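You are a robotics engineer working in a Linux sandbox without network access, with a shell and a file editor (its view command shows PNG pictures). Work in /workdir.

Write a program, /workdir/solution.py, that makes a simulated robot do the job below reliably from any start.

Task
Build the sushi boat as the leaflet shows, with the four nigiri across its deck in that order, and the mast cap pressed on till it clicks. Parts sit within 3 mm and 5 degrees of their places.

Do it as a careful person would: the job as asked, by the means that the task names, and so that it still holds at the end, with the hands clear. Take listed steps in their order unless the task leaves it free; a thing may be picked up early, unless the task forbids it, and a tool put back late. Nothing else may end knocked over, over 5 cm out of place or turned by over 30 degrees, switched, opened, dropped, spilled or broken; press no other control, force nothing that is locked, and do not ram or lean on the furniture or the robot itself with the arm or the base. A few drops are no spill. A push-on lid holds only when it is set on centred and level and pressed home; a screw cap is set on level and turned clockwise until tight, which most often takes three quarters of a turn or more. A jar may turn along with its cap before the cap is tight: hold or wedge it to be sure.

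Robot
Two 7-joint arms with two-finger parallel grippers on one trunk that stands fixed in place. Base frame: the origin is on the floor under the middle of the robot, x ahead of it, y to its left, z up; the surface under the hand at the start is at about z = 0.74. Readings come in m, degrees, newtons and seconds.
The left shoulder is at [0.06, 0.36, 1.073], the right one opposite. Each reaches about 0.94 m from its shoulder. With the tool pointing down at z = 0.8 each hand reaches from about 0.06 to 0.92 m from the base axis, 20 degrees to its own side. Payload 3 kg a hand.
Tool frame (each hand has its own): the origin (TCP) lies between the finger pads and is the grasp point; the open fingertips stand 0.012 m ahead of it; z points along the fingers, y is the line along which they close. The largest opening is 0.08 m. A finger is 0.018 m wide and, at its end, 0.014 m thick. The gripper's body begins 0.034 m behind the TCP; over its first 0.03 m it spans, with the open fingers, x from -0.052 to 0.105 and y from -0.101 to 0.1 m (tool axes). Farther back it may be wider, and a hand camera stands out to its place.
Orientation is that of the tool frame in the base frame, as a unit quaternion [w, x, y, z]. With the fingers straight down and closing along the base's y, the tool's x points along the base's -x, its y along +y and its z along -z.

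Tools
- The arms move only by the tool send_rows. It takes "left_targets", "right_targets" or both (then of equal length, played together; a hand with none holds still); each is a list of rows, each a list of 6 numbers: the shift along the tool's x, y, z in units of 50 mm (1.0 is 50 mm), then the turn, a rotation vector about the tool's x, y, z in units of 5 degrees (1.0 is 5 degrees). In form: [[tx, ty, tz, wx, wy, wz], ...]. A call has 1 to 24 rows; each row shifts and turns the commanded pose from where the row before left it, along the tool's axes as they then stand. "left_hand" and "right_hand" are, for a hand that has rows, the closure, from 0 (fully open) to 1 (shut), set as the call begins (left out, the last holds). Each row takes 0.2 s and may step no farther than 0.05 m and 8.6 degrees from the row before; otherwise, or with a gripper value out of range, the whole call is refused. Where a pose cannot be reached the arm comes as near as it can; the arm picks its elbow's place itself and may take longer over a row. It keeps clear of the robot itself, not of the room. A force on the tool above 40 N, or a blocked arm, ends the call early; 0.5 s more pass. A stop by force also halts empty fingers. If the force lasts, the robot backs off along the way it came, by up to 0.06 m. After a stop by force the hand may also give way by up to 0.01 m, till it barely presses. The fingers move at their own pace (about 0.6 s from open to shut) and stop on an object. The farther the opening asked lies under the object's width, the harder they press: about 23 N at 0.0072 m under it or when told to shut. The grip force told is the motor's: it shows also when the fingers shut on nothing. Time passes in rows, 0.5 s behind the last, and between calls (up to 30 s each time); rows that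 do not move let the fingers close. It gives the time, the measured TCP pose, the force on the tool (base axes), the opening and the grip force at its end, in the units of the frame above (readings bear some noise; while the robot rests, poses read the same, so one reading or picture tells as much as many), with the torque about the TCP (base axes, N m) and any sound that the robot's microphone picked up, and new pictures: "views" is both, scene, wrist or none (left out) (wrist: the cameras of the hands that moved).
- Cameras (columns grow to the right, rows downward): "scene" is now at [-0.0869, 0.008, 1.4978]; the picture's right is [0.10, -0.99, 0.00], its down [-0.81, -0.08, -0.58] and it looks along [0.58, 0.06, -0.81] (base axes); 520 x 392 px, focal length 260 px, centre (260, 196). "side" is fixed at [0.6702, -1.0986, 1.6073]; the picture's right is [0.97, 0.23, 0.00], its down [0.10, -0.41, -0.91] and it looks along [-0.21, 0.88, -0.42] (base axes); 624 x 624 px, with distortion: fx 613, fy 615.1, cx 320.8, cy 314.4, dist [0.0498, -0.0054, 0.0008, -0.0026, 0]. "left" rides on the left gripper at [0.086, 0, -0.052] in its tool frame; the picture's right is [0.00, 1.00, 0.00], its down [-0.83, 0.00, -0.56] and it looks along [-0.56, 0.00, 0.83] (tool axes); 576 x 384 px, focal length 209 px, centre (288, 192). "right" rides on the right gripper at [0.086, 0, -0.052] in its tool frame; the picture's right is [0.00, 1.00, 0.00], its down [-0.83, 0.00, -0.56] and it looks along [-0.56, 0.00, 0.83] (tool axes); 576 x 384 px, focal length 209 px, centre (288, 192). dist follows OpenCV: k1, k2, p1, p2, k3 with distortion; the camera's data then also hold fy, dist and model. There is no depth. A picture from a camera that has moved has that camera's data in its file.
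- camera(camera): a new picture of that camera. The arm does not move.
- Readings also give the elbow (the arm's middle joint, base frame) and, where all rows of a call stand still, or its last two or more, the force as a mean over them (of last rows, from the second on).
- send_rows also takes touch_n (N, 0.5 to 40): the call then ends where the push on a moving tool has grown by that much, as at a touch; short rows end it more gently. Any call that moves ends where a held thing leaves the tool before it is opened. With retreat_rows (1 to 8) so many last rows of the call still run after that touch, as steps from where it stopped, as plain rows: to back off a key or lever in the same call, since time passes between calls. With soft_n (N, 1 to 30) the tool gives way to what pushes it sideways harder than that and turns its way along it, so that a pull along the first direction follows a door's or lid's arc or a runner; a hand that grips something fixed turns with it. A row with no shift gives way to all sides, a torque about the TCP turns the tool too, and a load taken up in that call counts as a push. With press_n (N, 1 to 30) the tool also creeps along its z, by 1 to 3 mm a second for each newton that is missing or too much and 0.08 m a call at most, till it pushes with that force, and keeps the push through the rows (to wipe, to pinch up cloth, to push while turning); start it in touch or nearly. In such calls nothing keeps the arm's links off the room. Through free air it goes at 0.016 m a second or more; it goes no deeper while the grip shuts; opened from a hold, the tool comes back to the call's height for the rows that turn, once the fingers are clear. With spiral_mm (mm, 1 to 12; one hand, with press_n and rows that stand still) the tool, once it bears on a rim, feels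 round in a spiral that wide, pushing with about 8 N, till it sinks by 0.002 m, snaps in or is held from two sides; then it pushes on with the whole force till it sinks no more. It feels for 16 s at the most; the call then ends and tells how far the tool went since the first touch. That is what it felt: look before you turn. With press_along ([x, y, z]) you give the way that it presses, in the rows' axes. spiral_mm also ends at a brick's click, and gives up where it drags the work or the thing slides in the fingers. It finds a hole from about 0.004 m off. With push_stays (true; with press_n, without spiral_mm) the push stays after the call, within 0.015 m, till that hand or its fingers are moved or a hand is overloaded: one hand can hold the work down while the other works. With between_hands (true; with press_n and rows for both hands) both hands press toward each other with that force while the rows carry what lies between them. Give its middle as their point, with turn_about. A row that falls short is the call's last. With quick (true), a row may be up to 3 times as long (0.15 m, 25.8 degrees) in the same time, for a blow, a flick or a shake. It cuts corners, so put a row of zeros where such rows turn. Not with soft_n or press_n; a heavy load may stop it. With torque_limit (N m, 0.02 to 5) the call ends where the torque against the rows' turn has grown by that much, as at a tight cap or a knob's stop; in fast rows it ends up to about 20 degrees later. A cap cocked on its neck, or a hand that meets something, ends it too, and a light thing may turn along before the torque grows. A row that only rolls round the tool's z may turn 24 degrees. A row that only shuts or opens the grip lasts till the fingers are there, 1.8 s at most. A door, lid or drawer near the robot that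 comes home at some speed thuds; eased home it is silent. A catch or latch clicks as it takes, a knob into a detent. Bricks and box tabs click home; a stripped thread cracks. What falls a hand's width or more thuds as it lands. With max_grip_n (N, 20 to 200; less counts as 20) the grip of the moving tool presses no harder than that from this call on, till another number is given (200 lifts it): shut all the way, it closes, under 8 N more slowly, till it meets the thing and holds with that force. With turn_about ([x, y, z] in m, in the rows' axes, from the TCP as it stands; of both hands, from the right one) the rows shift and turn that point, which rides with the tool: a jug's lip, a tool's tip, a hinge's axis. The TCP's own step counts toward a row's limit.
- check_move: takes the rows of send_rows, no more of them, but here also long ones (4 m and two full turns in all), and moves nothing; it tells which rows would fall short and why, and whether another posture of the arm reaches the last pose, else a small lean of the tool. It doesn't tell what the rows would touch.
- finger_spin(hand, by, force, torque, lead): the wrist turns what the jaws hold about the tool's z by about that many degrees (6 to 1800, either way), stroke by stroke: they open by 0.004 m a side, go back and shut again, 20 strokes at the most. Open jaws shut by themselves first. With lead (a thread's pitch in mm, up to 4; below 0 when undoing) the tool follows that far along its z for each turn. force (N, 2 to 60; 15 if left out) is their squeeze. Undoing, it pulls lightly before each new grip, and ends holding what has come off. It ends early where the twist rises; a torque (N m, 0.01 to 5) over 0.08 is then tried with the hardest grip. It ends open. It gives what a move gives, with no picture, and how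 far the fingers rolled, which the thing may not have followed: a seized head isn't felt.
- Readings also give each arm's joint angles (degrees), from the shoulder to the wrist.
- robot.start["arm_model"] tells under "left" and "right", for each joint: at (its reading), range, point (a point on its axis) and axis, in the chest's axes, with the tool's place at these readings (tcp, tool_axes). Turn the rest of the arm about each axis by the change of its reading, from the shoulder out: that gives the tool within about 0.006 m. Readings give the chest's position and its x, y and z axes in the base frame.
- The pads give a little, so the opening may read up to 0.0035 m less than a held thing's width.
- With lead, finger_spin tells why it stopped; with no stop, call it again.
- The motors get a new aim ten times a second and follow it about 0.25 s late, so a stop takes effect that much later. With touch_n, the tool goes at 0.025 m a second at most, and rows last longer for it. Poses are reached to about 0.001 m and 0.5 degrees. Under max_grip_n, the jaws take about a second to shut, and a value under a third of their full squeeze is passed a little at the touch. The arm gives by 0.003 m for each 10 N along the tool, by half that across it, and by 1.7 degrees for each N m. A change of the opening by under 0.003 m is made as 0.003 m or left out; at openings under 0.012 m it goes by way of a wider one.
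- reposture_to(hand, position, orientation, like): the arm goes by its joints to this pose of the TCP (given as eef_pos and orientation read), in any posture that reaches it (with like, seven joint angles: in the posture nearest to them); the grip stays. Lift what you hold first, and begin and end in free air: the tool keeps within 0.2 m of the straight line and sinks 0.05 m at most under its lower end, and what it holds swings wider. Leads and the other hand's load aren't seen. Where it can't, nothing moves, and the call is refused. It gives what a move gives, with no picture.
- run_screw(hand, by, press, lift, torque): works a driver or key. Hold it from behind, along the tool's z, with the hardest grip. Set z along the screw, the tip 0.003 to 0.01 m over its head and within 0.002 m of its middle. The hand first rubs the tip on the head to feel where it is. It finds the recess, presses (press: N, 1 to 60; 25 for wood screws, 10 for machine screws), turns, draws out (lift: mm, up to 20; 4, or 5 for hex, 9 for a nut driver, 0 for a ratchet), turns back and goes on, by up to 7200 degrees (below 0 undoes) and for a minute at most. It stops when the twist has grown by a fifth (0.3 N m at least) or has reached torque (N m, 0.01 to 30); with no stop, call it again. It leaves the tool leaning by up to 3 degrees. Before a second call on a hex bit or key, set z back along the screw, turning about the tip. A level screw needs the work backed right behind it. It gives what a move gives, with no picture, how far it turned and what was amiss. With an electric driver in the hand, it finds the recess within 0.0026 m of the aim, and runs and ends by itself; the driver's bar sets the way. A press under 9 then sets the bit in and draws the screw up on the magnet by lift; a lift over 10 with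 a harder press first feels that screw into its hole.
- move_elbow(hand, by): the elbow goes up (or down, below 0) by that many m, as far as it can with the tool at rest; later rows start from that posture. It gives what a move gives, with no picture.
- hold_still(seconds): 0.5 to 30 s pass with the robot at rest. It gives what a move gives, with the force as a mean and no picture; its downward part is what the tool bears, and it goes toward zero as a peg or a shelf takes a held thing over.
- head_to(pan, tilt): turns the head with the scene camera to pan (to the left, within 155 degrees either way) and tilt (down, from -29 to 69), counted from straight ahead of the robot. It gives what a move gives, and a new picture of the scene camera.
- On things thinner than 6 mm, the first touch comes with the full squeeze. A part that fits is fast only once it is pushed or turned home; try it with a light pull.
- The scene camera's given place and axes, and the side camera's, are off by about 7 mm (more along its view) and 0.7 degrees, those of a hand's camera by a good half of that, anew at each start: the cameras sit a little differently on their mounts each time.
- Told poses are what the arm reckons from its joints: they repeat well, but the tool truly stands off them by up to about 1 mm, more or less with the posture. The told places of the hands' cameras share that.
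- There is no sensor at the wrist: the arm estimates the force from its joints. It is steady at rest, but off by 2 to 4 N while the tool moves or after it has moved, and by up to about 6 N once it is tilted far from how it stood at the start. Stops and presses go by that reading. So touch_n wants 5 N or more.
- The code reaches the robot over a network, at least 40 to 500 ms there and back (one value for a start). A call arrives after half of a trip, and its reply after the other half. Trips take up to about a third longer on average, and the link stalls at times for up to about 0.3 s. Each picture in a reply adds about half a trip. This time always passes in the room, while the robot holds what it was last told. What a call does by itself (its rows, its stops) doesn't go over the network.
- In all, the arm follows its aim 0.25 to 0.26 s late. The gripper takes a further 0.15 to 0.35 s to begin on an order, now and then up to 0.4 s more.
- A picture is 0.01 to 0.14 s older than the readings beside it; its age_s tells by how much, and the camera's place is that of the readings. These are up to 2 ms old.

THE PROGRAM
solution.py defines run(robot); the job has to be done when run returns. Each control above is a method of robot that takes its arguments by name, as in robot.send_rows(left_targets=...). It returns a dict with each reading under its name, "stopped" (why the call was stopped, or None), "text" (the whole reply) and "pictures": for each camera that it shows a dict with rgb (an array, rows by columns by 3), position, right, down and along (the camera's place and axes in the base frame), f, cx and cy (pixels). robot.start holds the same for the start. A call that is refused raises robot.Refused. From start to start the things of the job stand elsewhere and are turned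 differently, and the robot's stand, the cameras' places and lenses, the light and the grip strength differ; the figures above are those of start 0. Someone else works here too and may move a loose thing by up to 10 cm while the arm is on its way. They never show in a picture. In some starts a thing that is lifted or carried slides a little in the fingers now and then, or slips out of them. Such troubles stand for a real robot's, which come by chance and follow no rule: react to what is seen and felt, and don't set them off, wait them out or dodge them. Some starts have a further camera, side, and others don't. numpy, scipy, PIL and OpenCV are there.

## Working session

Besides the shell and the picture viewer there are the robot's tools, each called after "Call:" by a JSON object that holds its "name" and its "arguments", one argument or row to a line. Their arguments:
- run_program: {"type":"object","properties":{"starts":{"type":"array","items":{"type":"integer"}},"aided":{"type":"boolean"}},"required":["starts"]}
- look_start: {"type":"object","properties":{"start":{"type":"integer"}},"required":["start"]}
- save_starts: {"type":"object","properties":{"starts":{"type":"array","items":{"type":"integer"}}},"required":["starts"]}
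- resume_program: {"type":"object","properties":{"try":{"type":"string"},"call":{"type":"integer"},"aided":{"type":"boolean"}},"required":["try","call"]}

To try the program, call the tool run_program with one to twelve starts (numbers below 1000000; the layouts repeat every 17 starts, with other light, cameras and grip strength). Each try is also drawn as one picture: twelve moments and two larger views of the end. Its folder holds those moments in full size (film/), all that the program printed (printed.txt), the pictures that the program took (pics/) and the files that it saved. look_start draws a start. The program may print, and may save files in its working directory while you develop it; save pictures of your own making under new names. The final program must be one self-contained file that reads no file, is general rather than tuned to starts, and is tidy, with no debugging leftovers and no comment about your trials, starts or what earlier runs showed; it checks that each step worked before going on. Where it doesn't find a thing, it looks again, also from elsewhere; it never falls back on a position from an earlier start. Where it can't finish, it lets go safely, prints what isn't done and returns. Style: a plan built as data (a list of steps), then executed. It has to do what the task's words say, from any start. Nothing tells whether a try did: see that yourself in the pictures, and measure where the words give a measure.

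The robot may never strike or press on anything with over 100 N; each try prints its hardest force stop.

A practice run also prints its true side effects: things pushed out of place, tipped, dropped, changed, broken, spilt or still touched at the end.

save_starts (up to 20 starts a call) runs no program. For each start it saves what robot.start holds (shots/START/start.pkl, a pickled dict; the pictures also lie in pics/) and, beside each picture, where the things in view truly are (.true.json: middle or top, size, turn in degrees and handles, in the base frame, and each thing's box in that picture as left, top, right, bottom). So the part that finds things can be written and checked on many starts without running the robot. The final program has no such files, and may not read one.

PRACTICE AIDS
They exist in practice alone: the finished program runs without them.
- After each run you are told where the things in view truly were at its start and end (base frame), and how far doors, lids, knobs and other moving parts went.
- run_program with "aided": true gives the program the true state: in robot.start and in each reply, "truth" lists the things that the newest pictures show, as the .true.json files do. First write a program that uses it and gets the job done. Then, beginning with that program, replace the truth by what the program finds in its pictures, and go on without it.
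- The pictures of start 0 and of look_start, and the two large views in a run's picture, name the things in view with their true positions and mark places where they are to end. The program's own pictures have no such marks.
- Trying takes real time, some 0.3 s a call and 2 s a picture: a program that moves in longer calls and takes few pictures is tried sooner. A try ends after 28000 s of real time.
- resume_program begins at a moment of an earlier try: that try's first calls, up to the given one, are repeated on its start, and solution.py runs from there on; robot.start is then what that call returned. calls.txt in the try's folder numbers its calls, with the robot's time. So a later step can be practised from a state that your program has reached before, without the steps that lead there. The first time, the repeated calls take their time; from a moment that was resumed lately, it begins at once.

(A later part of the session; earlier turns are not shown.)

```bash
cd /workdir && cat src/e_parts.py src/f_view.py src/g_fit.py
```

```text
# ---------------------------------------------------------------- the models

HULL_TOP = 52
SOCKET, PEG, PIN_X, PIN_Y = 160, -148, 75, 61.6


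def hull_shape():
    """The origin is the middle of the recess, level with the top; x points to the bow."""
    side = [(-180, 50), (-140, 64.2), (-90, 73.2), (0, 76.3), (90, 73.2), (150, 58.3), (210, 34.4), (260, 5.3)]
    flank = [(-105, 48), (-105, 70.5), *side[2:5], (105, 69.5), (105, 48)]
    slabs = [mirrored(side[:2] + flank[1:2]), mirrored(flank[5:6] + side[5:]), flank, [(x, -y) for x, y in flank]]
    solids = [Solid(prism(slab, -12, 0), 'pine', drawn=False) for slab in slabs]
    solids += [Solid(prism(mirrored(side), -14, -12), 'pine', drawn=False),
               Solid(prism(mirrored(side), -HULL_TOP, -14), 'walnut', drawn=False),
               Solid(block(10, 10, 0, 8, PEG) + ring(8, 8, 10, PEG), 'pine'),
               Solid(block(16, 16, 0, 14, SOCKET), 'walnut'),
               Solid([(x, y, z) for x, z in ((216, 0), (247, 0), (272, 28), (258, 35)) for y in (-6, 6)], drawn=False)]
    solids += [Solid(lathe([(2.9, 0), (2.9, 8.8), (1.9, 10)], x, y), smooth=True)
               for x in (-PIN_X, PIN_X) for y in (-PIN_Y, PIN_Y)]
    lines = (loop(prism(mirrored(side), 0)) + loop(ring(105, 48, 0)) + loop(ring(105, 48, -12))
             + loop(ring(6.2, 6.2, 14, SOCKET)))
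    return Shape(solids, lines, spacing=5)


def deck_shape():
    solids = [Solid(block(104.3, 47.2, 2, 12), 'green'), Solid(block(102.3, 45.2, 0, 2), 'green', drawn=False)]
    solids += [Solid(block(3.9, 35, 13, 28, x), 'walnut') for x in (-100.3, 100.3)]
    return Shape(solids, spacing=4)


def railing_shape():
    return Shape([Solid(block(87, 6, 17, 25), 'red'), Solid(block(83.8, 6, 0, 17), 'red')], spacing=4)


def cabin_shape():
    return Shape([Solid(block(22, 22, 0, 38), 'pine'), Solid(block(8, 8, 38, 44) + ring(6, 6, 46), 'pine')])


def roof_shape():
    return Shape([Solid(block(27, 27, 0, 10) + ring(4, 4, 26), 'blue'),
                  Solid(lathe([(3.2, 26), (3.2, 28), (0.5, 33)]), 'brass', smooth=True)])


def nigiri_shape(colour):
    """An arch of topping along y on a rounded block of rice."""
    top = [(29.8 * u, 25.5 - 6.3 * u * u) for u in np.linspace(-1, 1, 7)]
    under = [(29.8 * u, 19.2 - 5.7 * u * u) for u in np.linspace(-1, 1, 7)]
    solids = [Solid([(x, y, z) for x in (-13.2, 13.2) for y, z in top[k:k + 2] + under[k:k + 2]], colour, drawn=False)
              for k in range(6)]
    solids.append(Solid(ring(8.5, 21, 0) + block(11, 21, 2.5, 20) + block(8.5, 23.4, 2.5, 20), 'rice', smooth=True))
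    if colour == 'omelette':
        solids.append(Solid(block(13.5, 5, 18, 26) + ring(11.3, 5, 2), 'walnut', drawn=False))
    lines = [edge for x in (-13.2, 13.2) for edge in loop([(x, y, z) for y, z in top + under[::-1]])]
    lines += [((-13.2, y, z), (13.2, y, z)) for y, z in (top[0], top[-1], under[0], under[-1])]
    return Shape(solids, lines)


def mast_shape():
    return Shape([Solid(ring(4, 4, 0) + block(6, 6, 2.5, 75), 'walnut'), Solid(block(8.9, 8.9, 75, 80), 'walnut'),
                  Solid(block(4, 4, 80, 167) + ring(3, 3, 171), 'walnut'),
                  Solid(lathe([(3.05, 171), (3.05, 179.7), (1.75, 181)]), 'brass', smooth=True)])


def sail_shape():
    solids = [Solid(block(46, 7, z, z + 8.3), 'walnut') for z in (0, 77.7)]
    solids += [Solid(block(42, 6.8, 8.3, 21), 'blue'), Solid(block(42, 6.8, 21, 77.7), 'cloth')]
    solids += [Solid(block(8, 0.2, 54.5, 70.5, 27 * side, 6.8 * side), 'red', drawn=False) for side in (-1, 1)]
    return Shape(solids, loop(ring(4.4, 4.4, 86)))


def cap_shape():
    knob = [(7.5, 11), (9.2, 14), (9.4, 17), (8.2, 20), (5.1, 23.5), (0.5, 27)]
    return Shape([Solid(lathe([(8, 0), (8, 11)]), 'brass', smooth=True), Solid(lathe(knob), 'brass', smooth=True)],
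                 spacing=2)


def stand_shape():
    return Shape([Solid(block(50.5, 62, 0, 26), 'oak'), Solid(block(4, 4, 26, 50, -8, 45), drawn=False)], spacing=5)


def slate_shape():
    return Shape([Solid(block(115, 45, 0, 12), 'slate')], spacing=5)


def leaflet_shape():
    """A board that leans back along y, with its prop behind it."""
    face = [(-210, -96.5, 2), (210, -96.5, 2), (210, 96.5, 267), (-210, 96.5, 267)]
    back = [(x, y + 2, z - 2) for x, y, z in face]
    prop = back + [(x, 98.5, 0) for x in (-210, 210)]
    return Shape([Solid(face + back, 'paper', drawn=False), Solid(prop, drawn=False)], loop(face), spacing=10)


@lru_cache(maxsize=None)
def hand_shape(opening, margin, whole=True):
    """The gripper in its tool frame, grown by the margin except at the pads and the fingertips."""
    solids = [Solid(ring(19 + margin, 101 + margin, margin - 34) + ring(25 + margin, 103 + margin, -104)
                    + ring(32 + margin, 25, -90))]
    if whole:
        camera = [(94 + margin, margin - 50), (106 + margin, -68), (88, -84), (30, -102), (30, margin - 87)]
        solids += [Solid([(x, side * (12 + margin), z) for x, z in camera for side in (-1, 1)]),
                   Solid(block(11 + margin, 16 + margin, -80, margin - 44, x=-41)),
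                   Solid(block(44 + margin, 67 + margin, -140, -104, y=23)),
                   Solid(block(44 + margin, 44 + margin, -190, -104))]
    sections = [[(9, 0, 13.2, 12.3), (9, 0, 14.7, -7)], [(10, 6, 14.7, -7), (11, 6, 22.6, -19), (11, 3, 26, -34)]]
    for side, section in itertools.product((-1, 1), sections):
        solids.append(Solid([(i * (half + margin / 2), side * (opening / 2 + y), z)
                             for half, inner, outer, z in section for i in (-1, 1)
                             for y in (inner, outer + margin / 2)]))
    return Shape(solids)


# ---------------------------------------------------------------- pictures

@dataclass(eq=False)
class Thing:
    """Its pose is in the base frame or, while it is held, in the frame of the tool."""
    name: str
    shape: Shape
    pose: np.ndarray = None
    held: bool = False
    folds: int = 1      # it is the same after so many equal turns about z
    rests: tuple = ()   # the ways it can lie; none for a thing that is never tilted
    grips: tuple = ()
    soft: bool = False
    sharpness: float = 0.33  # the least share of its edges that show in a picture

    @property
    def middle(self):
        return apply(self.pose, self.shape.middle)

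    @property
    def pivot(self):
        return np.zeros(3) if self.held else self.middle

    @cached_property
    def spins(self):
        return np.array([turn('z', 360 * k / self.folds) for k in range(self.folds)])

    def at(self, pose):
        return replace(self, pose=pose)


class Camera:
    """A hand's camera: where it is said to sit on the tool, and where it has been found to sit."""

    def __init__(self, lens, nominal):
        self.lens, self.nominal, self.mount = lens, nominal, nominal

    def viewpoint(self, target, distance, bearing, elevation):
        """The tool's pose that makes the camera look at the target from this direction (degrees)."""
        tool = turn('z', bearing) @ turn('y', elevation - 56) @ POINT_DOWN
        camera = tool @ self.mount
        return shift(*(target - distance * camera[:3, 2] - camera[:3, 3])) @ tool


class View:
    def __init__(self, camera, rgb, tool, opening):
        self.camera, self.lens, self.rgb, self.tool = camera, camera.lens, rgb, tool
        self.image = rgb.astype(np.float32) / 255
        self.hand = Thing('hand', hand_shape(round(opening / MM) - 1, 3, whole=False), shift(z=MM), held=True)

    @property
    def pose(self):
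        return self.tool @ self.camera.mount

    def frame(self, thing):
        """What takes the frame that the thing's pose is given in to the camera's frame."""
        return inverse(self.camera.mount if thing.held else self.pose)

    def unhidden(self, points, others):
        """Which of these points in the camera's frame are in the picture, with nothing before them."""
        seen = self.lens.covers(points)
        for other in [self.hand, *others]:
            back = inverse(self.frame(other) @ other.pose)
            seen[seen] = ~other.shape.hides(apply(back, points[seen]), back[:3, 3])
        return seen

    def edges_of(self, thing, scene):
        """Indices of the thing's edge points that show here."""
        pose, edges = self.frame(thing) @ thing.pose, thing.shape.edges
        index = np.flatnonzero(edges.facing(inverse(pose)[:3, 3]))
        others = [other for other in scene if other.name != thing.name]
        return index[self.unhidden(apply(pose, edges.points[index]), [thing, *others])]

    def outline(self, thing, solid):
        """The pixels that a solid of a thing covers, as a polygon."""
        corners = apply(self.frame(thing) @ thing.pose, solid.corners)
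        ahead, behind = corners[corners[:, 2] > 0.01], corners[corners[:, 2] <= 0.01]
        cuts = [a + (b - a) * (a[2] - 0.01) / (a[2] - b[2]) for a in ahead for b in behind]
        pixels = self.lens.project(np.vstack([ahead, *cuts])) if len(ahead) else [(-9, -9)]
        return cv2.convexHull(np.round(pixels).astype(np.int32))

    def evidence(self, materials, scene):
        """How far each pixel speaks for each material; known things account for the pixels that they cover."""
        coarse = self.rgb.astype(np.int32) // 4
        codes = (coarse[..., 0] * 64 + coarse[..., 1]) * 64 + coarse[..., 2]
        maps = np.array([odds(material, 'table')[codes] for material in materials])
        covers = {}
        for thing in [self.hand, *scene]:
            for solid in thing.shape.solids:
                cover = covers.setdefault(solid.colour, np.zeros(codes.shape, np.uint8))
                cv2.fillConvexPoly(cover, self.outline(thing, solid), 1)
        for colour, cover in covers.items():
            inside = np.nonzero(cv2.dilate(cover, np.ones((3, 3), np.uint8)))
            for material, layer in zip(materials, maps):
                beyond = 2 * odds(material, colour)[codes[inside]] - 1 if colour else 0
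                layer[inside] = np.maximum(np.minimum(layer[inside], beyond), -1 if colour == 'slate' else 0)
        maps[:, [0, -1]] = maps[:, :, [0, -1]] = 0
        return maps


# ---------------------------------------------------------------- fitting poses
# A slack tells how far a pose may be off: in mm along, then in degrees about, each axis of its frame.

FIT_UNITS = np.repeat([MM, DEG], 3)
FREE = (5, 5, 4, 8, 8, 8)
LEVEL = (8, 8, 0.5, 0.2, 0.2, 8)
FLAT = (8, 8, 0.002, 0.002, 0.002, 8)
SEATED = (2, 2, 2, 2, 2, 3)
IN_SOCKET = (1, 1, 0.3, 0.7, 0.7, 0.02)
JUST_GRIPPED = (0.1, 0.5, 0.03, 0.03, 0.03, 0.1)
IN_HAND = (3, 0.5, 3, 1, 5, 1)
MOUNT_SLACK = (3, 3, 7, 0.3, 0.3, 0.3)


def nudged(thing, step):
    """The thing's pose after a shift and a turn about its pivot."""
    return shift(*thing.pivot) @ from_vector(step * FIT_UNITS) @ shift(*-thing.pivot) @ thing.pose


class Trace:
    """Edge points of a thing in a picture, and how fast they move across their edges with its pose or the camera's."""

    def __init__(self, thing, view, index):
        frame, edges = view.frame(thing), thing.shape.edges
        pose = frame @ thing.pose
        points = apply(pose, edges.points[index])
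        self.view, self.numbers = view, edges.numbers[index]
        self.span = 3 * MM * view.lens.focal / np.median(points[:, 2])
        self.pixels, self.normals = edge_normals(points, edges.tangents[index] @ pose[:3, :3].T, view.lens)
        slopes = pixel_slopes(points, self.normals, view.lens)
        twists = np.cross(points - apply(frame, thing.pivot), slopes)
        self.by_thing = np.c_[slopes @ frame[:3, :3], twists @ frame[:3, :3]] * FIT_UNITS
        self.by_camera = -np.c_[slopes, np.cross(points, slopes)] * FIT_UNITS

    def contrasts(self, reach):
        return contrasts(self.view.image, self.pixels, self.normals, reach, self.span)

    def match(self, reach):
        """Offsets to the edges in the picture, and how far each can be trusted."""
        offsets, contrast = likeliest_edges(self.contrasts(reach + 0.5), reach)
        weights = np.minimum(1, contrast / max(0.12, 0.05 * reach)) ** 2 / (1 + (offsets / (0.3 * reach)) ** 2) ** 2
        return offsets, weights * np.where(crowded(self.pixels, self.normals, self.numbers), 0.1, 1)


def traces(thing, views, scene):
    shown = [(view, view.edges_of(thing, scene)) for view in views]
    return [Trace(thing, view, index) for view, index in shown if len(index) > 3]


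def scan(thing, slack, views, scene, reach=24):
    """Moves a thing to where, within its slack, its edges meet the most contrast."""
    found, random = traces(thing, views, scene), np.random.default_rng(0)
    if not found:
        return
    keep = random.permutation(sum(len(trace.pixels) for trace in found))[:800]
    slopes = np.vstack([trace.by_thing for trace in found])[keep]
    profiles = np.vstack([trace.contrasts(reach) for trace in found])[keep]
    profiles = profiles / (profiles + 0.15)
    profiles[:, [0, -1]] = profiles.mean()
    steps = np.zeros((1, 6))
    for scale, blur in ((1, 3), (0.5, 2.5), (0.3, 2), (0.2, 1.5), (0.1, 1), (0.05, 1)):
        steps = np.vstack([steps, random.choice(steps, 1200) + random.normal(size=(1200, 6)) * slack * scale])
        places = np.clip(np.rint(2 * (steps @ slopes.T + reach)), 0, 4 * reach).astype(int)
        scores = gaussian_filter1d(profiles, blur, axis=1)[np.arange(len(keep)), places].mean(axis=1)
        steps = steps[np.argsort(0.002 * ((steps / slack) ** 2).sum(axis=1) - scores)[:20]]
    thing.pose = nudged(thing, steps[0])


def adjust(slacks, views, scene, reaches=(3, 3, 2, 2, 1.5, 1.5), cameras=()):
    """Moves things, each with its slack, and cameras on their mounts, till the edges fall on those in the pictures."""
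    movers = [*slacks, *cameras]
    stiffness = 1 / np.ravel([*slacks.values()] + [MOUNT_SLACK] * len(cameras)) ** 2.0
    moved = np.zeros((len(movers), 6))
    for number, reach in enumerate(reaches):
        if number % 4 == 0:
            shown = {(thing, view): view.edges_of(thing, scene) for thing in slacks for view in views}
        matrix, pull = np.diag(stiffness), -stiffness * moved.ravel()
        for (thing, view), index in shown.items():
            if len(index) > 3:
                trace = Trace(thing, view, index)
                offsets, weights = trace.match(reach)
                slopes = np.zeros((len(index), len(movers), 6))
                slopes[:, movers.index(thing)] = trace.by_thing
                if view.camera in cameras:
                    slopes[:, movers.index(view.camera)] = trace.by_camera
                slopes = slopes.reshape(len(index), -1)
                matrix += slopes.T @ (slopes * weights[:, None])
                pull += slopes.T @ (weights * offsets)
        steps = np.linalg.solve(matrix, pull).reshape(-1, 6)
        moved += steps
        for mover, step in zip(movers, steps):
            if mover in slacks:
                mover.pose = nudged(mover, step)
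            else:
                mover.mount = mover.mount @ from_vector(step * FIT_UNITS)


def edge_support(thing, views, scene):
    """The share of the thing's edge points in view that lie on an edge of the picture."""
    hits = [trace.match(3)[1] > 0.08 for trace in traces(thing, views, scene)]
    return np.concatenate(hits).mean() if hits else 0


def fit(thing, slack, views, scene):
    """Fits a thing to the edges in the pictures and gives the support that it finds there."""
    scan(thing, slack, views, scene)
    adjust({thing: slack}, views, scene)
    return edge_support(thing, views, scene)


def track(thing, slack, views, scene):
    """Like fit, but keeps to the edges nearest to the thing's pose unless others bear it out clearly better."""
    near, far = thing.at(thing.pose), thing.at(thing.pose)
    adjust({near: slack}, views, scene)
    supports = edge_support(near, views, scene), fit(far, slack, views, scene)
    support, thing.pose = (supports[1], far.pose) if supports[1] > supports[0] + 0.1 else (supports[0], near.pose)
    return support
```

```bash
cd /workdir && cat src/h_find.py src/j_arm.py src/k_kit.py
```

```text
# ---------------------------------------------------------------- finding things

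WORK_AREA = np.array([(0.22, -0.7), (0.86, 0.7)])
LEVELS = TABLE + np.array([0, 12, 26, HULL_TOP - 12, HULL_TOP]) * MM
merit_of = itemgetter(1)


class Search:
    """Tries poses of a thing against the colours in some pictures."""

    def __init__(self, thing, views, scene):
        self.thing, self.shape, self.views, self.scene = thing, thing.shape, views, scene
        self.random = np.random.default_rng(0)
        skin, probes = self.shape.skin, self.shape.probes
        self.points, self.normals = skin.points[probes], skin.normals[probes]
        materials, self.layers = np.unique(skin.colours[probes], return_inverse=True)
        self.maps = [view.evidence(materials, scene) for view in views]

    def scores(self, poses):
        """For each pose: the evidence for it, and the most that these pictures could give."""
        total, most = np.zeros((2, len(poses)))
        points, normals = self.points.T.astype(np.float32), self.normals.T.astype(np.float32)
        for view, maps in zip(self.views, self.maps):
            local = view.frame(self.thing) @ poses
            middles = self.middles(local)
            near = view.lens.covers(middles + [0, 0, 2 * self.shape.radius], 0)
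            local = local[near].astype(np.float32)
            x, y, z = (local[:, :3, :3] @ points + local[:, :3, 3:]).transpose(1, 0, 2)
            scale = np.float32(view.lens.focal) / np.maximum(z, 0.01)
            columns, rows = (np.clip(value * scale + np.float32(centre + 0.5), 0, int(size - 1)).astype(np.int32)
                             for value, centre, size in zip((x, y), view.lens.centre, view.lens.size))
            facing = -((local[:, None, :3, 3] @ local[:, :3, :3])[:, 0] @ normals + (points * normals).sum(axis=0))
            weights, values = np.maximum(facing, 0), maps[self.layers, rows, columns]
            share = 1 / np.linalg.norm(middles[near], axis=1) / len(self.layers)
            total[near] += share * (weights * (values + 0.2 * (values != 0))).sum(axis=1)
            most[near] += share * (weights * (values != 0)).sum(axis=1)
        return total, most

    def middles(self, poses):
        return poses[:, :3, :3] @ self.shape.middle + poses[:, :3, 3]

    def possible(self, poses):
        """Those of the poses that are in the work area and not inside another thing."""
        middles = self.middles(poses)
        free = ((middles[:, :2] > WORK_AREA[0]) & (middles[:, :2] < WORK_AREA[1] + self.shape.radius / 2)).all(axis=1)
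        points = self.points[:15] @ poses[:, :3, :3].transpose(0, 2, 1) + poses[:, None, :3, 3]
        for other in self.scene:
            back = inverse(other.pose)
            free &= ~other.shape.contains(apply(back, middles), 3 * MM)
            free[free] = other.shape.contains(apply(back, points[free]), -3 * MM).sum(axis=1) < 4
        return poses[free]

    def guesses(self, layer, lifts, count):
        """Poses that put some point of one material on the line of sight through a pixel of its colour."""
        rays, chances = [], []
        for view, maps in zip(self.views, self.maps):
            labels = cv2.connectedComponents((cv2.blur(maps[layer], (3, 3)) > 0.3).astype(np.uint8))[1]
            rows, columns = np.nonzero(labels)
            chances.append(np.minimum(1, (100 / np.bincount(labels.ravel())[labels[rows, columns]]) ** 0.5))
            sights = np.c_[(np.c_[columns, rows] - view.lens.centre) / view.lens.focal, np.ones(len(rows))]
            rays.append(np.c_[np.tile(view.pose[:3, 3], (len(rows), 1)), sights @ view.pose[:3, :3].T])
        rays, chances = np.vstack(rays), np.concatenate(chances)
        if not len(rays):
            return np.zeros((0, 4, 4))
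        rays = self.random.choice(rays, 8 * count, p=chances / chances.sum())
        resting = [raised(rest, TABLE + lift * MM - self.shape.lowest(rest))
                   for rest in self.thing.rests or [np.eye(4)] for lift in lifts]
        poses = self.random.choice(resting, len(rays))
        spins = Rotation.from_rotvec(np.outer(self.random.uniform(0, 2 * np.pi, len(rays)), UP))
        poses[:, :3, :3] = spins.as_matrix() @ poses[:, :3, :3]
        points = self.random.choice(self.points[self.layers == layer], len(rays))
        points = (poses[:, :3, :3] @ points[..., None])[..., 0] + poses[:, :3, 3]
        reach = (points[:, 2] - rays[:, 2]) / np.minimum(rays[:, 5], -0.01)
        poses[:, :3, 3] += rays[:, :3] + reach[:, None] * rays[:, 3:] - points
        return self.possible(poses)[:count]

    def varied(self, poses, steps):
        """The poses, each shifted and turned about the shape's middle by its step."""
        result = poses.copy()
        result[:, :3, :3] = Rotation.from_rotvec(steps[:, 3:]).as_matrix() @ poses[:, :3, :3]
        result[:, :3, 3] += self.middles(poses) + steps[:, :3] - self.middles(result)
        return result

    def climb(self, poses, slack, rounds, brood=32):
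        """Moves each pose, again and again, to the mean of the best among others near it."""
        spread = np.tile(slack * FIT_UNITS, (len(poses), 1))
        for _ in range(rounds):
            steps = self.random.normal(size=(len(poses), brood, 6)) * spread[:, None]
            scores = self.scores(self.varied(np.repeat(poses, brood, axis=0), steps.reshape(-1, 6)))[0]
            best = np.take_along_axis(steps, np.argsort(-scores.reshape(-1, brood, 1), axis=1)[:, :6], axis=1)
            poses = self.varied(poses, best.mean(axis=1))
            spread = 0.55 * spread + 0.42 * np.sqrt((best ** 2).mean(axis=1))
        return poses

    def distinct(self, poses, count, distance, angle):
        """The best of the poses, without those that are near a better one."""
        poses, chosen = poses[np.argsort(-self.scores(poses)[0])], []
        while len(poses) and len(chosen) < count:
            chosen.append(poses[0])
            twins = (poses[0] @ self.thing.spins)[:, :3, :3].reshape(-1, 9)
            cosines = ((poses[:, :3, :3].reshape(-1, 9) @ twins.T).max(axis=1) - 1) / 2
            distances = np.linalg.norm(self.middles(poses) - self.middles(poses[:1]), axis=1)
            poses = poses[(distances > distance) | (cosines < np.cos(angle * DEG))]
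        return np.reshape(chosen, (-1, 4, 4))

    def alternatives(self, pose):
        """Poses that are easily mistaken for this one: slid along the thing's length, or turned end for end."""
        offsets = np.linspace(-0.5, 0.5, 41) * self.shape.radius
        offset = offsets[self.scores(pose @ np.array([shift(x) for x in offsets]))[0].argmax()]
        poses = [pose @ shift(offset)] if abs(offset) > 8 * MM else []
        if self.thing.folds == 1:
            poses.append(pose @ turn('z', 180))
        if self.thing.folds > 4:
            poses.append(self.varied(pose[None], np.array([[0, 0, 0, 0, 0, np.pi]]))[0])
        return poses

    def candidates(self, lifts, effort):
        radius = self.shape.radius
        step = max(4, radius / MM / 12)
        slack = np.array([step, step, 3, 8, 8, 15] if self.thing.rests else [step, step, 0, 0, 0, 8])
        counts = 10 * effort * np.bincount(self.layers)
        poses = np.vstack([self.guesses(layer, lifts, count) for layer, count in enumerate(counts)])
        poses = self.distinct(poses, 24 * effort, radius / 2, 30)
        for rounds, count, scale in ((5, 6 * effort, 1), (14, 4 * effort, 0.6)):
            if len(poses):
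                poses = self.distinct(self.possible(self.climb(poses, slack * scale, rounds)), count, radius / 4, 20)
        return list(poses)

    def judge(self, pose):
        """The pose fitted to the edges, and how well colours and edges bear it out (0 if they don't)."""
        trial = self.thing.at(pose)
        support = fit_resting(trial, self.views, self.scene)
        (total,), (most,) = self.scores(trial.pose[None])
        DBG.append((trial.name, trial.pose, total, most, support))
        return trial.pose, total * support ** 2 * (most > 0.15 and total > 0.15 * most and support > trial.sharpness)


def levelled(thing):
    """The thing's pose set flat on the surface that it seems to rest on."""
    ups = np.vstack([(rest @ thing.spins)[:, 2, :3] for rest in thing.rests or [np.eye(4)]]) @ thing.pose[:3, :3].T
    up = ups[ups[:, 2].argmax()]
    axis = np.cross(up, UP)
    pose = nudged(thing, np.r_[0, 0, 0, unit(axis) * np.arctan2(np.linalg.norm(axis), up[2]) / DEG])
    lifts = LEVELS - thing.shape.lowest(pose)
    return raised(pose, lifts[np.abs(lifts).argmin()])


def fit_resting(thing, views, scene):
    """Fits a thing to the edges in the pictures, as lying flat unless leaning suits them better; gives the support."""
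    fits = []
    for pose, slack, credit in [(levelled(thing), LEVEL, 1), (thing.pose, FREE, 0.92)][:2 if thing.rests else 1]:
        trial = thing.at(pose)
        fits.append((credit * fit(trial, slack, views, scene), trial.pose))
    support, thing.pose = max(fits, key=lambda pair: pair[0])
    return support


def find(thing, views, scene, lifts=(0,)):
    """The pose at which both the colours and the edges show the thing, or None; lifts are heights (mm) to try."""
    search = Search(thing, views, scene)
    for effort in (2, 6):
        poses = search.candidates(lifts, effort) + ([] if thing.pose is None else [thing.pose])
        best = max(map(search.judge, poses), key=merit_of, default=(None, 0))
        if merit_of(best):
            for _ in range(2):
                best = max([best, *map(search.judge, search.alternatives(best[0]))], key=merit_of)
            return best[0]
    return None


# ---------------------------------------------------------------- moving an arm

ROW_UNITS = np.repeat([0.05, 5 * DEG], 3)
STILL = [0.0] * 6
FULLY_OPEN = 0.08


def rows_along(poses):
    return [(to_vector(inverse(a) @ b) / ROW_UNITS).tolist() for a, b in zip(poses, poses[1:])]


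def camera_pose(picture):
    return from_axes(picture['position'], [picture['right'], picture['down'], picture['along']])


class Arm:
    def __init__(self, robot, side):
        self.robot, self.side, self.reading = robot, side, robot.start
        start = robot.start
        self.chain = Chain(start['arm_model'][side], from_axes(start['chest position'], start['chest axes']))
        picture = start['pictures'][side]
        self.camera = Camera(Lens(picture), inverse(self.pose) @ camera_pose(picture))
        self.outward = 1 if side == 'left' else -1
        self.home = shift(0.38, 0.5 * self.outward, 1.08) @ POINT_DOWN
        self.aim, self.sounds = self.pose, ''
        self.load = self.taken = self.bias = None  # what it holds, how it took that, and how the camera misjudges it

    def read(self, name):
        return self.reading[f'{self.side}_{name}']

    @property
    def pose(self):
        pose = shift(*self.read('eef_pos'))
        pose[:3, :3] = Rotation.from_quat(np.roll(self.read('orientation'), -1)).as_matrix()
        return pose

    @property
    def joints(self):
        return np.array(self.read('joint angles')) * DEG

    @property
    def opening(self):
        return self.read('finger_gap')

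    @property
    def gripping(self):
        return self.opening > 3 * MM and self.read('finger_force') > 0.7

    def take_picture(self):
        if self.side not in self.reading.get('pictures', {}):
            self.send([STILL], views='wrist')
        picture = self.reading['pictures'][self.side]
        tool = camera_pose(picture) @ inverse(self.camera.nominal)
        tool[:3, 3] = self.pose[:3, 3]
        return View(self.camera, picture['rgb'], tool, self.opening)

    def send(self, rows, **options):
        """Plays the rows and tells why they were stopped, if they were."""
        for first in range(0, len(rows), 24):
            self.reading = self.robot.send_rows(**{f'{self.side}_targets': rows[first:first + 24]}, **options)
            self.sounds += str(self.reading.get('heard') or '')
            if self.reading['stopped']:
                break
        return self.reading['stopped']

    def move(self, goal, stride=0.03, touch=None, rest=2):
        """Goes in a straight line. Tells whether it got there: with touch (N) it ends at a touch instead."""
        rows = rows_along(line(self.aim, goal, stride, 6)) + [STILL] * rest
        stopped = self.send(rows, **({'touch_n': touch} if touch else {}))
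        if stopped and 'as much as was asked' in stopped:
            fine = line(self.aim, goal, 0.2 * MM, 6)
            self.aim = min(fine, key=lambda pose: np.linalg.norm((pose - self.pose)[:3, 3]))
            return False
        self.aim = self.pose if stopped else goal
        if stopped:
            raise Setback(stopped)
        return True

    def settle(self, goal):
        """Goes to a pose in free air. The arm ignores tiny steps, so each try comes in from a little way off."""
        aside = raised(goal, 3 * MM) @ turn('z', 1.2)
        for _ in range(3):
            stopped = self.send(rows_along(line(self.aim, aside, 0.03, 6)) + [STILL, *rows_along([aside, goal]), STILL])
            self.aim = self.pose
            distance, angle = apart(self.pose, goal)
            if stopped or distance > 6 * MM or angle > 3:
                raise Setback(stopped or 'the arm fell short')
            if distance < 0.6 * MM and angle < 0.2:
                break

    def set_fingers(self, opening):
        closure = float(np.clip(1 - opening / FULLY_OPEN, 0, 1))
        if self.send([STILL] * 4, **{f'{self.side}_hand': closure}):
            self.aim = self.pose

    def press(self, force, rows=10):
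        """Pushes along the fingers with this force (N)."""
        start = self.aim
        self.send([STILL] * rows, press_n=force)
        sunk = (inverse(start) @ self.pose)[2, 3] + 0.55 * MM * abs(self.read('contact_force')[2])
        self.aim = start @ shift(z=sunk)

    def clearance(self, pose, obstacles, opening=None, margin=3):
        hand = hand_shape(round((self.opening if opening is None else opening) / MM), margin)
        return hand.clearance(pose, obstacles)

    def links_clear(self, joints, obstacles):
        """Whether the forearm and the wrist keep off the table and the obstacles in all these postures."""
        tools, points, _ = self.chain.forward(joints)
        elbow, wrist, knuckle = points[:, 3], points[:, 4], tools[:, :3, 3] - 0.21 * tools[:, :3, 2]
        for centres, radius in ((wrist, 0.105), (np.vstack([(elbow + wrist) / 2, (elbow + 3 * wrist) / 4, knuckle]), 0.08)):
            bottom = centres[:, 2].min() - radius
            if bottom < TABLE or (cKDTree(centres).query(obstacles[obstacles[:, 2] > bottom][::3])[0] < radius).any():
                return False
        return True

    def passes(self, poses, obstacles, margin):
        """Whether the hand and its load keep the margin from the obstacles at all these poses."""
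        return all(self.clearance(pose, obstacles) > margin and
                   (not self.load or self.load.shape.clearance(pose @ self.load.pose, obstacles) > margin)
                   for pose in poses)

    def legs(self, start, end, depth=3):
        """Postures to pass on the way between two, so that the tool stays near the straight line."""
        path = np.linspace(start, end, 13)
        tools = self.chain.forward(path)[0]
        straight = np.linspace(tools[0, :3, 3], tools[-1, :3, 3], 13)
        stray = tools[:, :3, 3] - straight
        if depth and (stray[:, 2].min() < -0.015 or np.abs(stray).max() > 0.08):
            middle, reached = self.chain.solve((shift(*-stray[6]) @ tools[6])[None], path[6:7], relax=0, rounds=15)
            if reached[0]:
                return self.legs(start, middle[0], depth - 1) + self.legs(middle[0], end, depth - 1)
        return [end]

    def can_step(self, goal, obstacles):
        """Whether the goal is close by, with a straight way to it that is free."""
        distance, angle = apart(self.aim, goal)
        if distance > 0.13 or angle > 25:
            return False
        posture, reached = self.chain.solve(goal[None], [self.joints], relax=0, rounds=15)
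        return (reached[0] and self.links_clear(posture, obstacles)
                and self.passes(line(self.aim, goal, 0.008, 4)[1:], obstacles, 0.005))

    def can_reach(self, goal, obstacles):
        return self.can_step(goal, obstacles) or any(self.routes(goal, obstacles))

    def routes(self, goal, obstacles):
        """Free ways to the goal, the lowest first: each is a pose to rise to and the postures to swing through."""
        posture, strain = self.chain.postures([goal])
        lowest = min(self.aim[2, 3], goal[2, 3])
        for level in np.arange(lowest, max(lowest, 1.15) + 0.01, 0.025) if np.isfinite(strain[0]) else []:
            risen, over = (raised(pose, max(0, level - pose[2, 3])) for pose in (self.aim, goal))
            if not self.passes([risen, over], obstacles, 0.015):
                continue
            ends, reached = self.chain.solve(np.array([risen, over]), [self.joints, posture[0]], relax=0, rounds=15)
            if not reached.all():
                continue
            postures = self.legs(*ends)
            path = np.vstack([np.linspace(a, b, 2 + int(np.abs(b - a).max() / (2.5 * DEG)))
                              for a, b in zip([ends[0]] + postures, postures)])
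            upright = line(self.aim, risen, 0.01, 6)[1:] + line(goal, over, 0.01, 6)
            if (self.passes(self.chain.forward(path)[0], obstacles, 0.015) and self.links_clear(path, obstacles)
                    and self.passes(upright, obstacles, 0)):
                yield risen, postures

    def swing(self, posture):
        pose = self.chain.forward(posture)[0][0]
        orientation = np.roll(Rotation.from_matrix(pose[:3, :3]).as_quat(), 1)
        self.reading = self.robot.reposture_to(hand=self.side, position=pose[:3, 3].tolist(),
                                               orientation=orientation.tolist(), like=(posture / DEG).tolist())
        self.aim = self.pose if self.reading['stopped'] else pose
        if self.reading['stopped']:
            raise Setback(self.reading['stopped'])

    def travel(self, goal, obstacles):
        """Rises as far as it must, swings over to the goal and comes down to it."""
        if self.can_step(goal, obstacles):
            return self.move(goal)
        for _ in range(3):
            risen, postures = next(self.routes(goal, obstacles), (None, None))
            if postures is None:
                break
            if risen[2, 3] > self.aim[2, 3] + MM:
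                self.move(risen, rest=0)
            try:
                for posture in postures:
                    self.swing(posture)
            except self.robot.Refused:
                self.move(raised(self.aim, 0.04), rest=0)
                continue
            return self.move(goal)
        raise Setback('found no free way')


# ---------------------------------------------------------------- the kit

NIGIRI = ('tuna', 'omelette', 'prawn', 'mackerel')
RAILINGS = ('railing', 'other railing')
SAIL_ON_STAND = shift(-8 * MM, 45 * MM, 26 * MM)
MAST_IN_STAND = shift(30 * MM, -40 * MM, 4 * MM)


@dataclass(eq=False)
class Grip:
    """The tool's pose in the frame of a thing, and the thing's width between the fingers."""
    pose: np.ndarray
    width: float
    cost: float = 0
    final: bool = True  # good for building the thing in, not just for moving it


def grips(point, width, leans=(0,), yaw=0, short=0, twist=0, cost=0, final=True):
    """Grips on a point (mm): from above but for a lean to either side, twisted, and stopping short by some mm."""
    above = shift(*np.multiply(point, MM)) @ turn('z', yaw)
    return [Grip(above @ turn('y', lean) @ POINT_DOWN @ turn('z', twist) @ shift(z=-short * MM), width * MM, cost, final)
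            for lean in sorted({*leans, *np.negative(leans)})]


def railing_grips():
    places = ((0, 22, 0), (0, 28, 1), (-35, 24, 2), (35, 24, 2), (-72, 30, 2), (72, 30, 2))
    return [grip for x, z, cost in places for grip in grips((x, 0, z), 12, (0, 15, 30), cost=cost, final=abs(x) < 50)]


def roof_grips():
    return (grips((0, 0, 13.3), 54) + grips((0, 0, 15), 54, [15], cost=4)
            + grips((-14, 0, 13.3), 54, cost=2) + grips((14, 0, 13.3), 54, cost=2))


def nigiri_grips():
    ends, sides = (0, 0, 16.3), (0, 0, 21)
    return (grips(ends, 59.6, (0, 10, 20), short=1) + grips(ends, 59.6, (0, 10, 20, 30), short=9, cost=1.5)
            + grips(ends, 59.6, (35, 45, 55), short=5, cost=2) + grips(ends, 59.6, (45, 55, 65, 75, 90), short=8, final=False)
            + grips(sides, 26.4, (0, 20, 40), yaw=90, final=False)
            + grips(sides, 26.4, (0, 20, 40), yaw=90, short=7, cost=1, final=False))


def cap_grips():
    middle = (0, 0, 14)
    choices = grips(middle, 18.4, (0, 75, 90, 105), short=4.5) + grips(middle, 18.4, (45, 60, 120), short=6.5, cost=1)
    for twist, z in itertools.product((-60, -30, 0, 30, 60, 90), (9, 14, 19)):
        choices += grips((0, 0, z), 27 if twist else 18.4, (60, 75, 90, 105, 120), short=6.5, twist=twist,
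                         cost=1 + abs(twist) / 30 + abs(z - 14) / 5, final=False)
    return choices


def make_things():
    upright, on_side = np.eye(4), turn('y', 90)
    things = [
        Thing('hull', hull_shape()),
        Thing('leaflet', leaflet_shape()),
        Thing('slate', slate_shape(), folds=2),
        Thing('stand', stand_shape()),
        Thing('deck', deck_shape(), folds=2, rests=[upright],
              grips=grips((100.3, 0, 26), 7.8, yaw=90) + grips((100.3, 0, 26), 7.8, yaw=-90)),
        *(Thing(name, railing_shape(), folds=2, rests=[upright], grips=railing_grips()) for name in RAILINGS),
        Thing('cabin', cabin_shape(), folds=4, rests=[upright], grips=grips((0, 0, 27), 44, (0, 15, 30))),
        Thing('roof', roof_shape(), folds=4, rests=[upright], grips=roof_grips()),
        *(Thing(name, nigiri_shape(name), folds=2, rests=[upright, on_side], grips=nigiri_grips(), soft=True)
          for name in NIGIRI),
        Thing('mast', mast_shape(), folds=4, grips=grips((0, 0, 158), 8, (0, 15))),
        Thing('sail', sail_shape(), folds=2, grips=grips((0, 0, 83), 14, (0, 15))),
        Thing('cap', cap_shape(), folds=72, rests=[turn('y', 85), upright], grips=cap_grips(), sharpness=0.17),
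    ]
    return {thing.name: thing for thing in things}
```

```bash
cd /workdir && cat src/l_scene.py src/m_plan.py; cat dev/log.py
```

```text
# ---------------------------------------------------------------- what stands where

class Scene:
    def __init__(self):
        self.things = make_things()
        self.built = []
        self.ground = None

    def __getitem__(self, name):
        return self.things[name]

    def known(self, *without):
        return [thing for thing in self.things.values() if thing.pose is not None and thing not in without]

    def obstacles(self, *without):
        clouds = [apply(thing.pose, thing.shape.skin.points) for thing in self.known(*without) if not thing.held]
        return np.vstack([np.zeros((0, 3)), *clouds])

    def relocate(self, thing, pose):
        """Gives a thing a new pose; what is built on the hull goes with the hull."""
        for part in self.built if thing is self['hull'] else []:
            part.pose = pose @ inverse(thing.pose) @ part.pose
        thing.pose = pose

    def mark_ground(self):
        """The table is known to lie between the things that stand on it."""
        self.ground = ConvexHull(self.obstacles()[:, :2]).equations

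    def on_ground(self, points):
        return (points[:, :2] @ self.ground[:, :2].T + self.ground[:, 2]).max(axis=1) < -0.01

    def free_spots(self, thing, near):
        """Open places on the table, the best first."""
        grid = np.mgrid[0.3:0.72:0.015, -0.5:0.5:0.015].reshape(2, -1).T
        grid = grid[self.on_ground(grid)]
        room = cKDTree(self.obstacles(thing)[:, :2]).query(grid)[0]
        merit = np.minimum(room, 0.12) - 0.1 * np.linalg.norm(grid - near[:2], axis=1)
        spots = []
        for spot in grid[np.argsort(-merit)]:
            if all(np.linalg.norm(spot - other) > 0.09 for other in spots):
                spots.append(spot)
        return spots[:5]

    def parking_poses(self, thing, rest, spot):
        """Poses, all lying like rest, in which a thing can be left at a spot."""
        obstacles = self.obstacles(thing)
        for yaw in range(0, 360 if tilt_of(rest) else 180, 45):
            pose = shift(*spot) @ turn('z', yaw) @ rest
            pose = raised(pose, TABLE - thing.shape.lowest(pose))
            crowded_in = thing.shape.contains(apply(inverse(pose), obstacles), 0.015).any()
            if not crowded_in and self.on_ground(apply(pose, thing.shape.corners)).all():
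                yield pose


# ---------------------------------------------------------------- choosing grips
# A room is the gap beside each finger and the margin round the hand (mm), and the cost of working that tightly.

ROOMS_TO_TAKE = ((9, 8, 0), (6, 4, 1), (3, 2, 3))
ROOMS_TO_LEAVE = ((4, 5, 0), (3, 2, 1.5))
RISES = np.array([0, 8, 16, 26, 40, 60, 80]) * MM
cost_of = attrgetter('cost')


@dataclass
class Hold:
    """A way for an arm to have its fingers round a thing that is at this pose."""
    grip: Grip
    pose: np.ndarray
    opening: float
    cost: float
    arm: Arm = None

    @property
    def tool(self):
        return self.pose @ self.grip.pose


def clear_holds(thing, pose, choices, obstacles, rooms):
    """The holds to which the hand can come straight down without touching anything else."""
    obstacles = obstacles[np.linalg.norm(obstacles - pose[:3, 3], axis=1) < 0.32]
    for grip in choices:
        spun = pose @ thing.spins
        rolls, downs = np.abs(spun[:, 2, :3] @ grip.pose[:3, 1]), -spun[:, 2, :3] @ grip.pose[:3, 2]
        for k in np.flatnonzero((rolls < min(rolls.min() + 0.04, 0.7)) & (downs > -0.35)):
            for gap, margin, cost in rooms:
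                hold = Hold(grip, spun[k], min(grip.width + 2 * gap * MM, FULLY_OPEN),
                            grip.cost + cost + 5 * (1 - max(downs[k], 0.5)))
                hand = hand_shape(round(hold.opening / MM), margin)
                if all(hand.clearance(raised(hold.tool, rise), obstacles, MM) > 0 for rise in RISES):
                    yield hold
                    break


def holds(thing, pose, choices, arms, obstacles, rooms):
    """The clear holds that the arms can reach, the cheapest first."""
    clear, result = list(clear_holds(thing, pose, choices, obstacles, rooms)), []
    for arm in arms if clear else []:
        postures, strain = arm.chain.postures([hold.tool for hold in clear])
        strain = (strain + arm.chain.postures([raised(hold.tool, RISES[-1]) for hold in clear])[1]) / 3
        strain += [20 * max(0, -arm.outward * hold.tool[1, 3] - 0.15) for hold in clear]
        result += [replace(hold, arm=arm, cost=hold.cost + extra) for hold, posture, extra in zip(clear, postures, strain)
                   if np.isfinite(extra) and arm.links_clear(posture, obstacles)]
    return sorted(result, key=cost_of)


def best_pair(takes, leaves):
    """The cheapest way to take a thing and leave it with one arm and one grip: its cost and the two holds."""
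    pairs = [(take.cost + leave.cost, take, leave) for take in takes for leave in leaves
             if take.arm is leave.arm and take.grip is leave.grip]
    return min(pairs, key=itemgetter(0), default=(np.inf, None, None))


def best_grips(found):
    return list(dict.fromkeys(hold.grip for hold in found))[:24]


def tipped(thing, pose):
    """The pose, and those from which the thing still falls back into it, each with its cost."""
    for angle in (0, -12, 12, -22, 22) if thing.soft else (0,):
        leaning = pose @ turn('y', angle)
        yield raised(leaning, TABLE - thing.shape.lowest(leaning)), abs(angle) / 4


def detour(scene, thing, rest, takes, leaves):
    """The cheapest way to park a thing, lying like rest, where it can be taken as one of the leaves needs it."""
    obstacles, options = scene.obstacles(thing), []
    first, second = ({hold.arm for hold in found} for found in (takes, leaves))
    for spot in scene.free_spots(thing, takes[0].tool[:3, 3]) if takes else []:
        for pose in scene.parking_poses(thing, rest, spot):
            again = holds(thing, pose, best_grips(leaves), second, obstacles, ROOMS_TO_TAKE)
            onward = best_pair(again, leaves)[0] if leaves else 0
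            for leaning, extra in tipped(thing, pose) if np.isfinite(onward) else []:
                cost, take, leave = best_pair(takes, holds(thing, leaning, best_grips(takes), first, obstacles, ROOMS_TO_LEAVE))
                if take:
                    options.append((cost + extra + onward + 4, take, leave))
        if options:
            break
    return min(options, key=itemgetter(0), default=(np.inf, None, None))


def choose(scene, thing, goal, arms, direct=True):
    """The holds by which to take a thing and to leave it: at its goal if that is easy, else parked on the way."""
    obstacles = scene.obstacles(thing)
    takes = holds(thing, thing.pose, thing.grips, arms, obstacles, ROOMS_TO_TAKE)
    leaves = holds(thing, goal, [grip for grip in thing.grips if grip.final], arms, obstacles, ROOMS_TO_LEAVE)
    options = [best_pair(takes, leaves if direct else [])]
    if thing.rests and leaves and options[0][0] > leaves[0].cost + 7:
        options.append(detour(scene, thing, thing.rests[0], takes, leaves))
    if thing.rests and not any(take for _, take, _ in options):
        options.append(detour(scene, thing, thing.rests[-1], takes, []))
    return min(options, key=itemgetter(0))


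# ---- development logging (not part of the final program)
import pickle, time, traceback
DBG = []
LOG = []
REC = []
SEEN = {}
NOW = {'truth': None, 't': 0}
def note(*a):
    LOG.append('%6.1f ' % NOW['t'] + ' '.join(str(x) for x in a))
def vec(v):
    return '[' + ' '.join('%.1f' % x for x in v) + ']'
TN = {'hull': 'boat hull', 'deck': 'bamboo deck', 'cabin': 'boat cabin', 'roof': 'cabin roof', 'railing': 'boat railing', 'other railing': 'boat railing',
      'mast': 'boat mast', 'sail': 'boat sail', 'cap': 'mast cap', 'slate': 'sushi slate', **{n: n + ' nigiri' for n in NIGIRI}}
def vs_truth(thing, pose):
    m = apply(pose, thing.shape.middle)
    c = [t for t in NOW['truth'] or [] if t['name'] == TN.get(thing.name)]
    if not c:
        return ''
    t = min(c, key=lambda t: np.linalg.norm(m - t['centre']))
    d = (m - t['centre']) / MM
    if thing.name == 'hull':
        d[2] = (pose[2, 3] - 0.792) / MM
    per = 360 / min(thing.folds, 4)
    return 'err' + vec(d) + ' yaw%.1f tilt%.0f/%s' % ((np.arctan2(pose[1, 0], pose[0, 0]) / DEG - t['yaw'] + per / 2) % per - per / 2, tilt_of(pose), t.get('tilt'))
class Spy:
    def __init__(self, robot):
        self.r = robot; self.start = robot.start; self.Refused = robot.Refused; self.n = 0
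    def __getattr__(self, name):
        def call(**k):
            self.n += 1
            try:
                rep = getattr(self.r, name)(**k)
            except self.Refused as e:
                note('REFUSED', name, str(e)[:150]); raise
            NOW['t'] = rep.get('time_s', NOW['t']); NOW['call'] = self.n
            if k.get('views'):
                NOW['truth'] = rep.get('truth')
                busy = [TN.get(a.load.name) for a in NOW['b'].arms if a.load] + [NOW.get('last')]
                NOW['last'] = busy[0]
                for t in NOW['truth'] or []:
                    was = SEEN.get(t['name'])
                    if was and t['name'] not in busy and t['name'] != 'boat railing' and np.linalg.norm(np.subtract(was, t['centre'])) > 0.0025:
                        note('TRUTH', t['name'], 'moved', vec(np.subtract(t['centre'], was) / MM))
                    SEEN[t['name']] = t['centre']
            if rep.get('stopped') or rep.get('heard'):
                side = 'left' if 'left_targets' in k or k.get('hand') == 'left' else 'right'
                note('  stop:', str(rep.get('stopped'))[:60], 'heard', rep.get('heard'), 'F', vec(rep[side + '_contact_force']))
            return rep
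        return call
def wrap(cls, name, before=None, after=None):
    f = getattr(cls, name)
    def g(*a, **k):
        if before: before(*a, **k)
        r = f(*a, **k)
        if after: after(r, *a, **k)
        return r
    setattr(cls, name, g)
VIEWS = []
def _pic(v, arm, *a):
    v.k = len(VIEWS); VIEWS.append(dict(side=arm.side, jpg=cv2.imencode('.png', v.rgb)[1], tool=v.tool, told=camera_pose(arm.reading['pictures'][arm.side]), read=arm.pose, opening=arm.opening, truth=NOW['truth'], t=NOW['t'], call=NOW.get('call')))
wrap(Arm, 'take_picture', after=_pic)
_track = track
def track(thing, slack, views, scene):
    p = thing.pose; s0 = edge_support(thing, views, scene); s = _track(thing, slack, views, scene); NOW['fit'] = (p, thing.pose, s, s0); return s
def state(b):
    return {n: (t.pose, t.held) for n, t in b.scene.things.items()}
def _refit0(b, thing, slack, views):
    REC.append(dict(kind='refit', name=thing.name, slack=slack, views=[v.k for v in views], state=state(b)))
def delta(thing, p, q):
    return vec(np.r_[(apply(q @ inverse(p), thing.at(p).pivot) - thing.at(p).pivot) / MM, to_vector(q @ inverse(p))[3:] / DEG])
def _refit(r, b, thing, slack, views):
    p, q, s, s0 = NOW['fit']; REC[-1]['result'] = (q, s)
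    if thing.held:
        arm = next(a for a in b.arms if a.load); q = q @ arm.bias
    note(' #%d' % (len(REC) - 1), thing.name, 'held' * thing.held, '%.2f>%.2f' % (s0, s), '' if r else 'REJECTED', delta(thing, p, q), vs_truth(thing, views[-1].tool @ p if thing.held else q))
wrap(Builder, 'refit', _refit0, _refit)
def _spot0(b, thing, views, *a):
    DBG.clear(); NOW['was'] = thing.pose
    REC.append(dict(kind='spot', name=thing.name, args=a, views=[v.k for v in views], state=state(b)))
def _spot(r, b, thing, views, *a):
    d = [x for x in DBG if x[1] is thing.pose]; REC[-1]['result'] = (thing.pose if r else None, 0)
    mv = np.linalg.norm(thing.middle - thing.at(NOW['was']).middle) / MM if r and NOW['was'] is not None else 0
    note(' #%d spot' % (len(REC) - 1), thing.name, len(views), 'views', ('ratio%.2f sup%.2f moved%.0f ' % (d[0][2] / d[0][3], d[0][4], mv) + vs_truth(thing, thing.pose)) if r else 'NOT FOUND')
    if mv > 12: print('moved:', thing.name, round(mv), 'at', NOW['t'])
wrap(Builder, 'spot', _spot0, _spot)
wrap(Builder, 'approach', lambda b, t, h: note('APPROACH', t.name, h.arm.side, 'cost%.1f' % h.cost, 'w%.0f open%.0f' % (h.grip.width / MM, h.opening / MM), 'lean%.0f' % (180 - tilt_of(h.tool)), vec(h.grip.pose[:3, 3] / MM), 'call', NOW.get('call')))
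wrap(Builder, 'grasp', lambda b, t, h: note('GRASP', t.name), lambda r, b, t, h: note('  gap%.1f force%.1f' % (h.arm.opening / MM, h.arm.read('finger_force')), 'in hand', delta(t, inverse(h.grip.pose), t.pose), 'bias', delta(t, t.pose @ h.arm.bias, t.pose)))
wrap(Builder, 'park', lambda b, a, *x: note('PARK', a.load.name))
wrap(Builder, 'insert', lambda b, a, s: note('INSERT', s.part, 'call', NOW.get('call')))
wrap(Builder, 'search', lambda b, t, *x: note('SEARCH', t.name))
wrap(Builder, 'recover', lambda b: note('RECOVER'))
def _rel(b, a, o):
    note('RELEASE', a.load.name, 'F', vec(a.read('contact_force')))
wrap(Builder, 'release', _rel)
wrap(Builder, 'in_place', after=lambda r, b, s, *x: note('IN PLACE' if r else 'NOT IN PLACE', s.part))
wrap(Arm, 'press', after=lambda r, a, f: note('press', f, vec(a.pose[:3, 3] / MM), a.sounds))
def _settle0(a, goal):
    NOW['n0'] = NOW.get('call')
wrap(Arm, 'settle', _settle0, lambda r, a, goal: SETTLE.append((NOW['call'] - NOW['n0'], *to_vector(inverse(goal) @ a.pose) / FIT_UNITS)))
SETTLE = []
_print = print
def print(*a):
    note('PRINT', *a); _print('%.0f' % NOW['t'], *a)
_Builder_init = Builder.__init__
def _init(b, robot):
    _Builder_init(b, robot); NOW['b'] = b
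Builder.__init__ = _init
_run = run
def run(robot):
    t0 = time.process_time()
    try:
        _run(Spy(robot))
    except Exception:
        _print(traceback.format_exc()[-1200:])
    finally:
        b = NOW['b']
        open('log.txt', 'w').write('\n'.join(LOG) + '\n')
        start = {k: v for k, v in robot.start.items() if k != 'pictures'}
        pickle.dump(dict(views=VIEWS, rec=REC, settle=SETTLE, start=start, cams={a.side: (a.camera.nominal, a.camera.mount) for a in b.arms}, end=state(b)), open('rec.pkl', 'wb'))
        _print('cpu %.0f s, %d pictures' % (time.process_time() - t0, len(VIEWS)))
```

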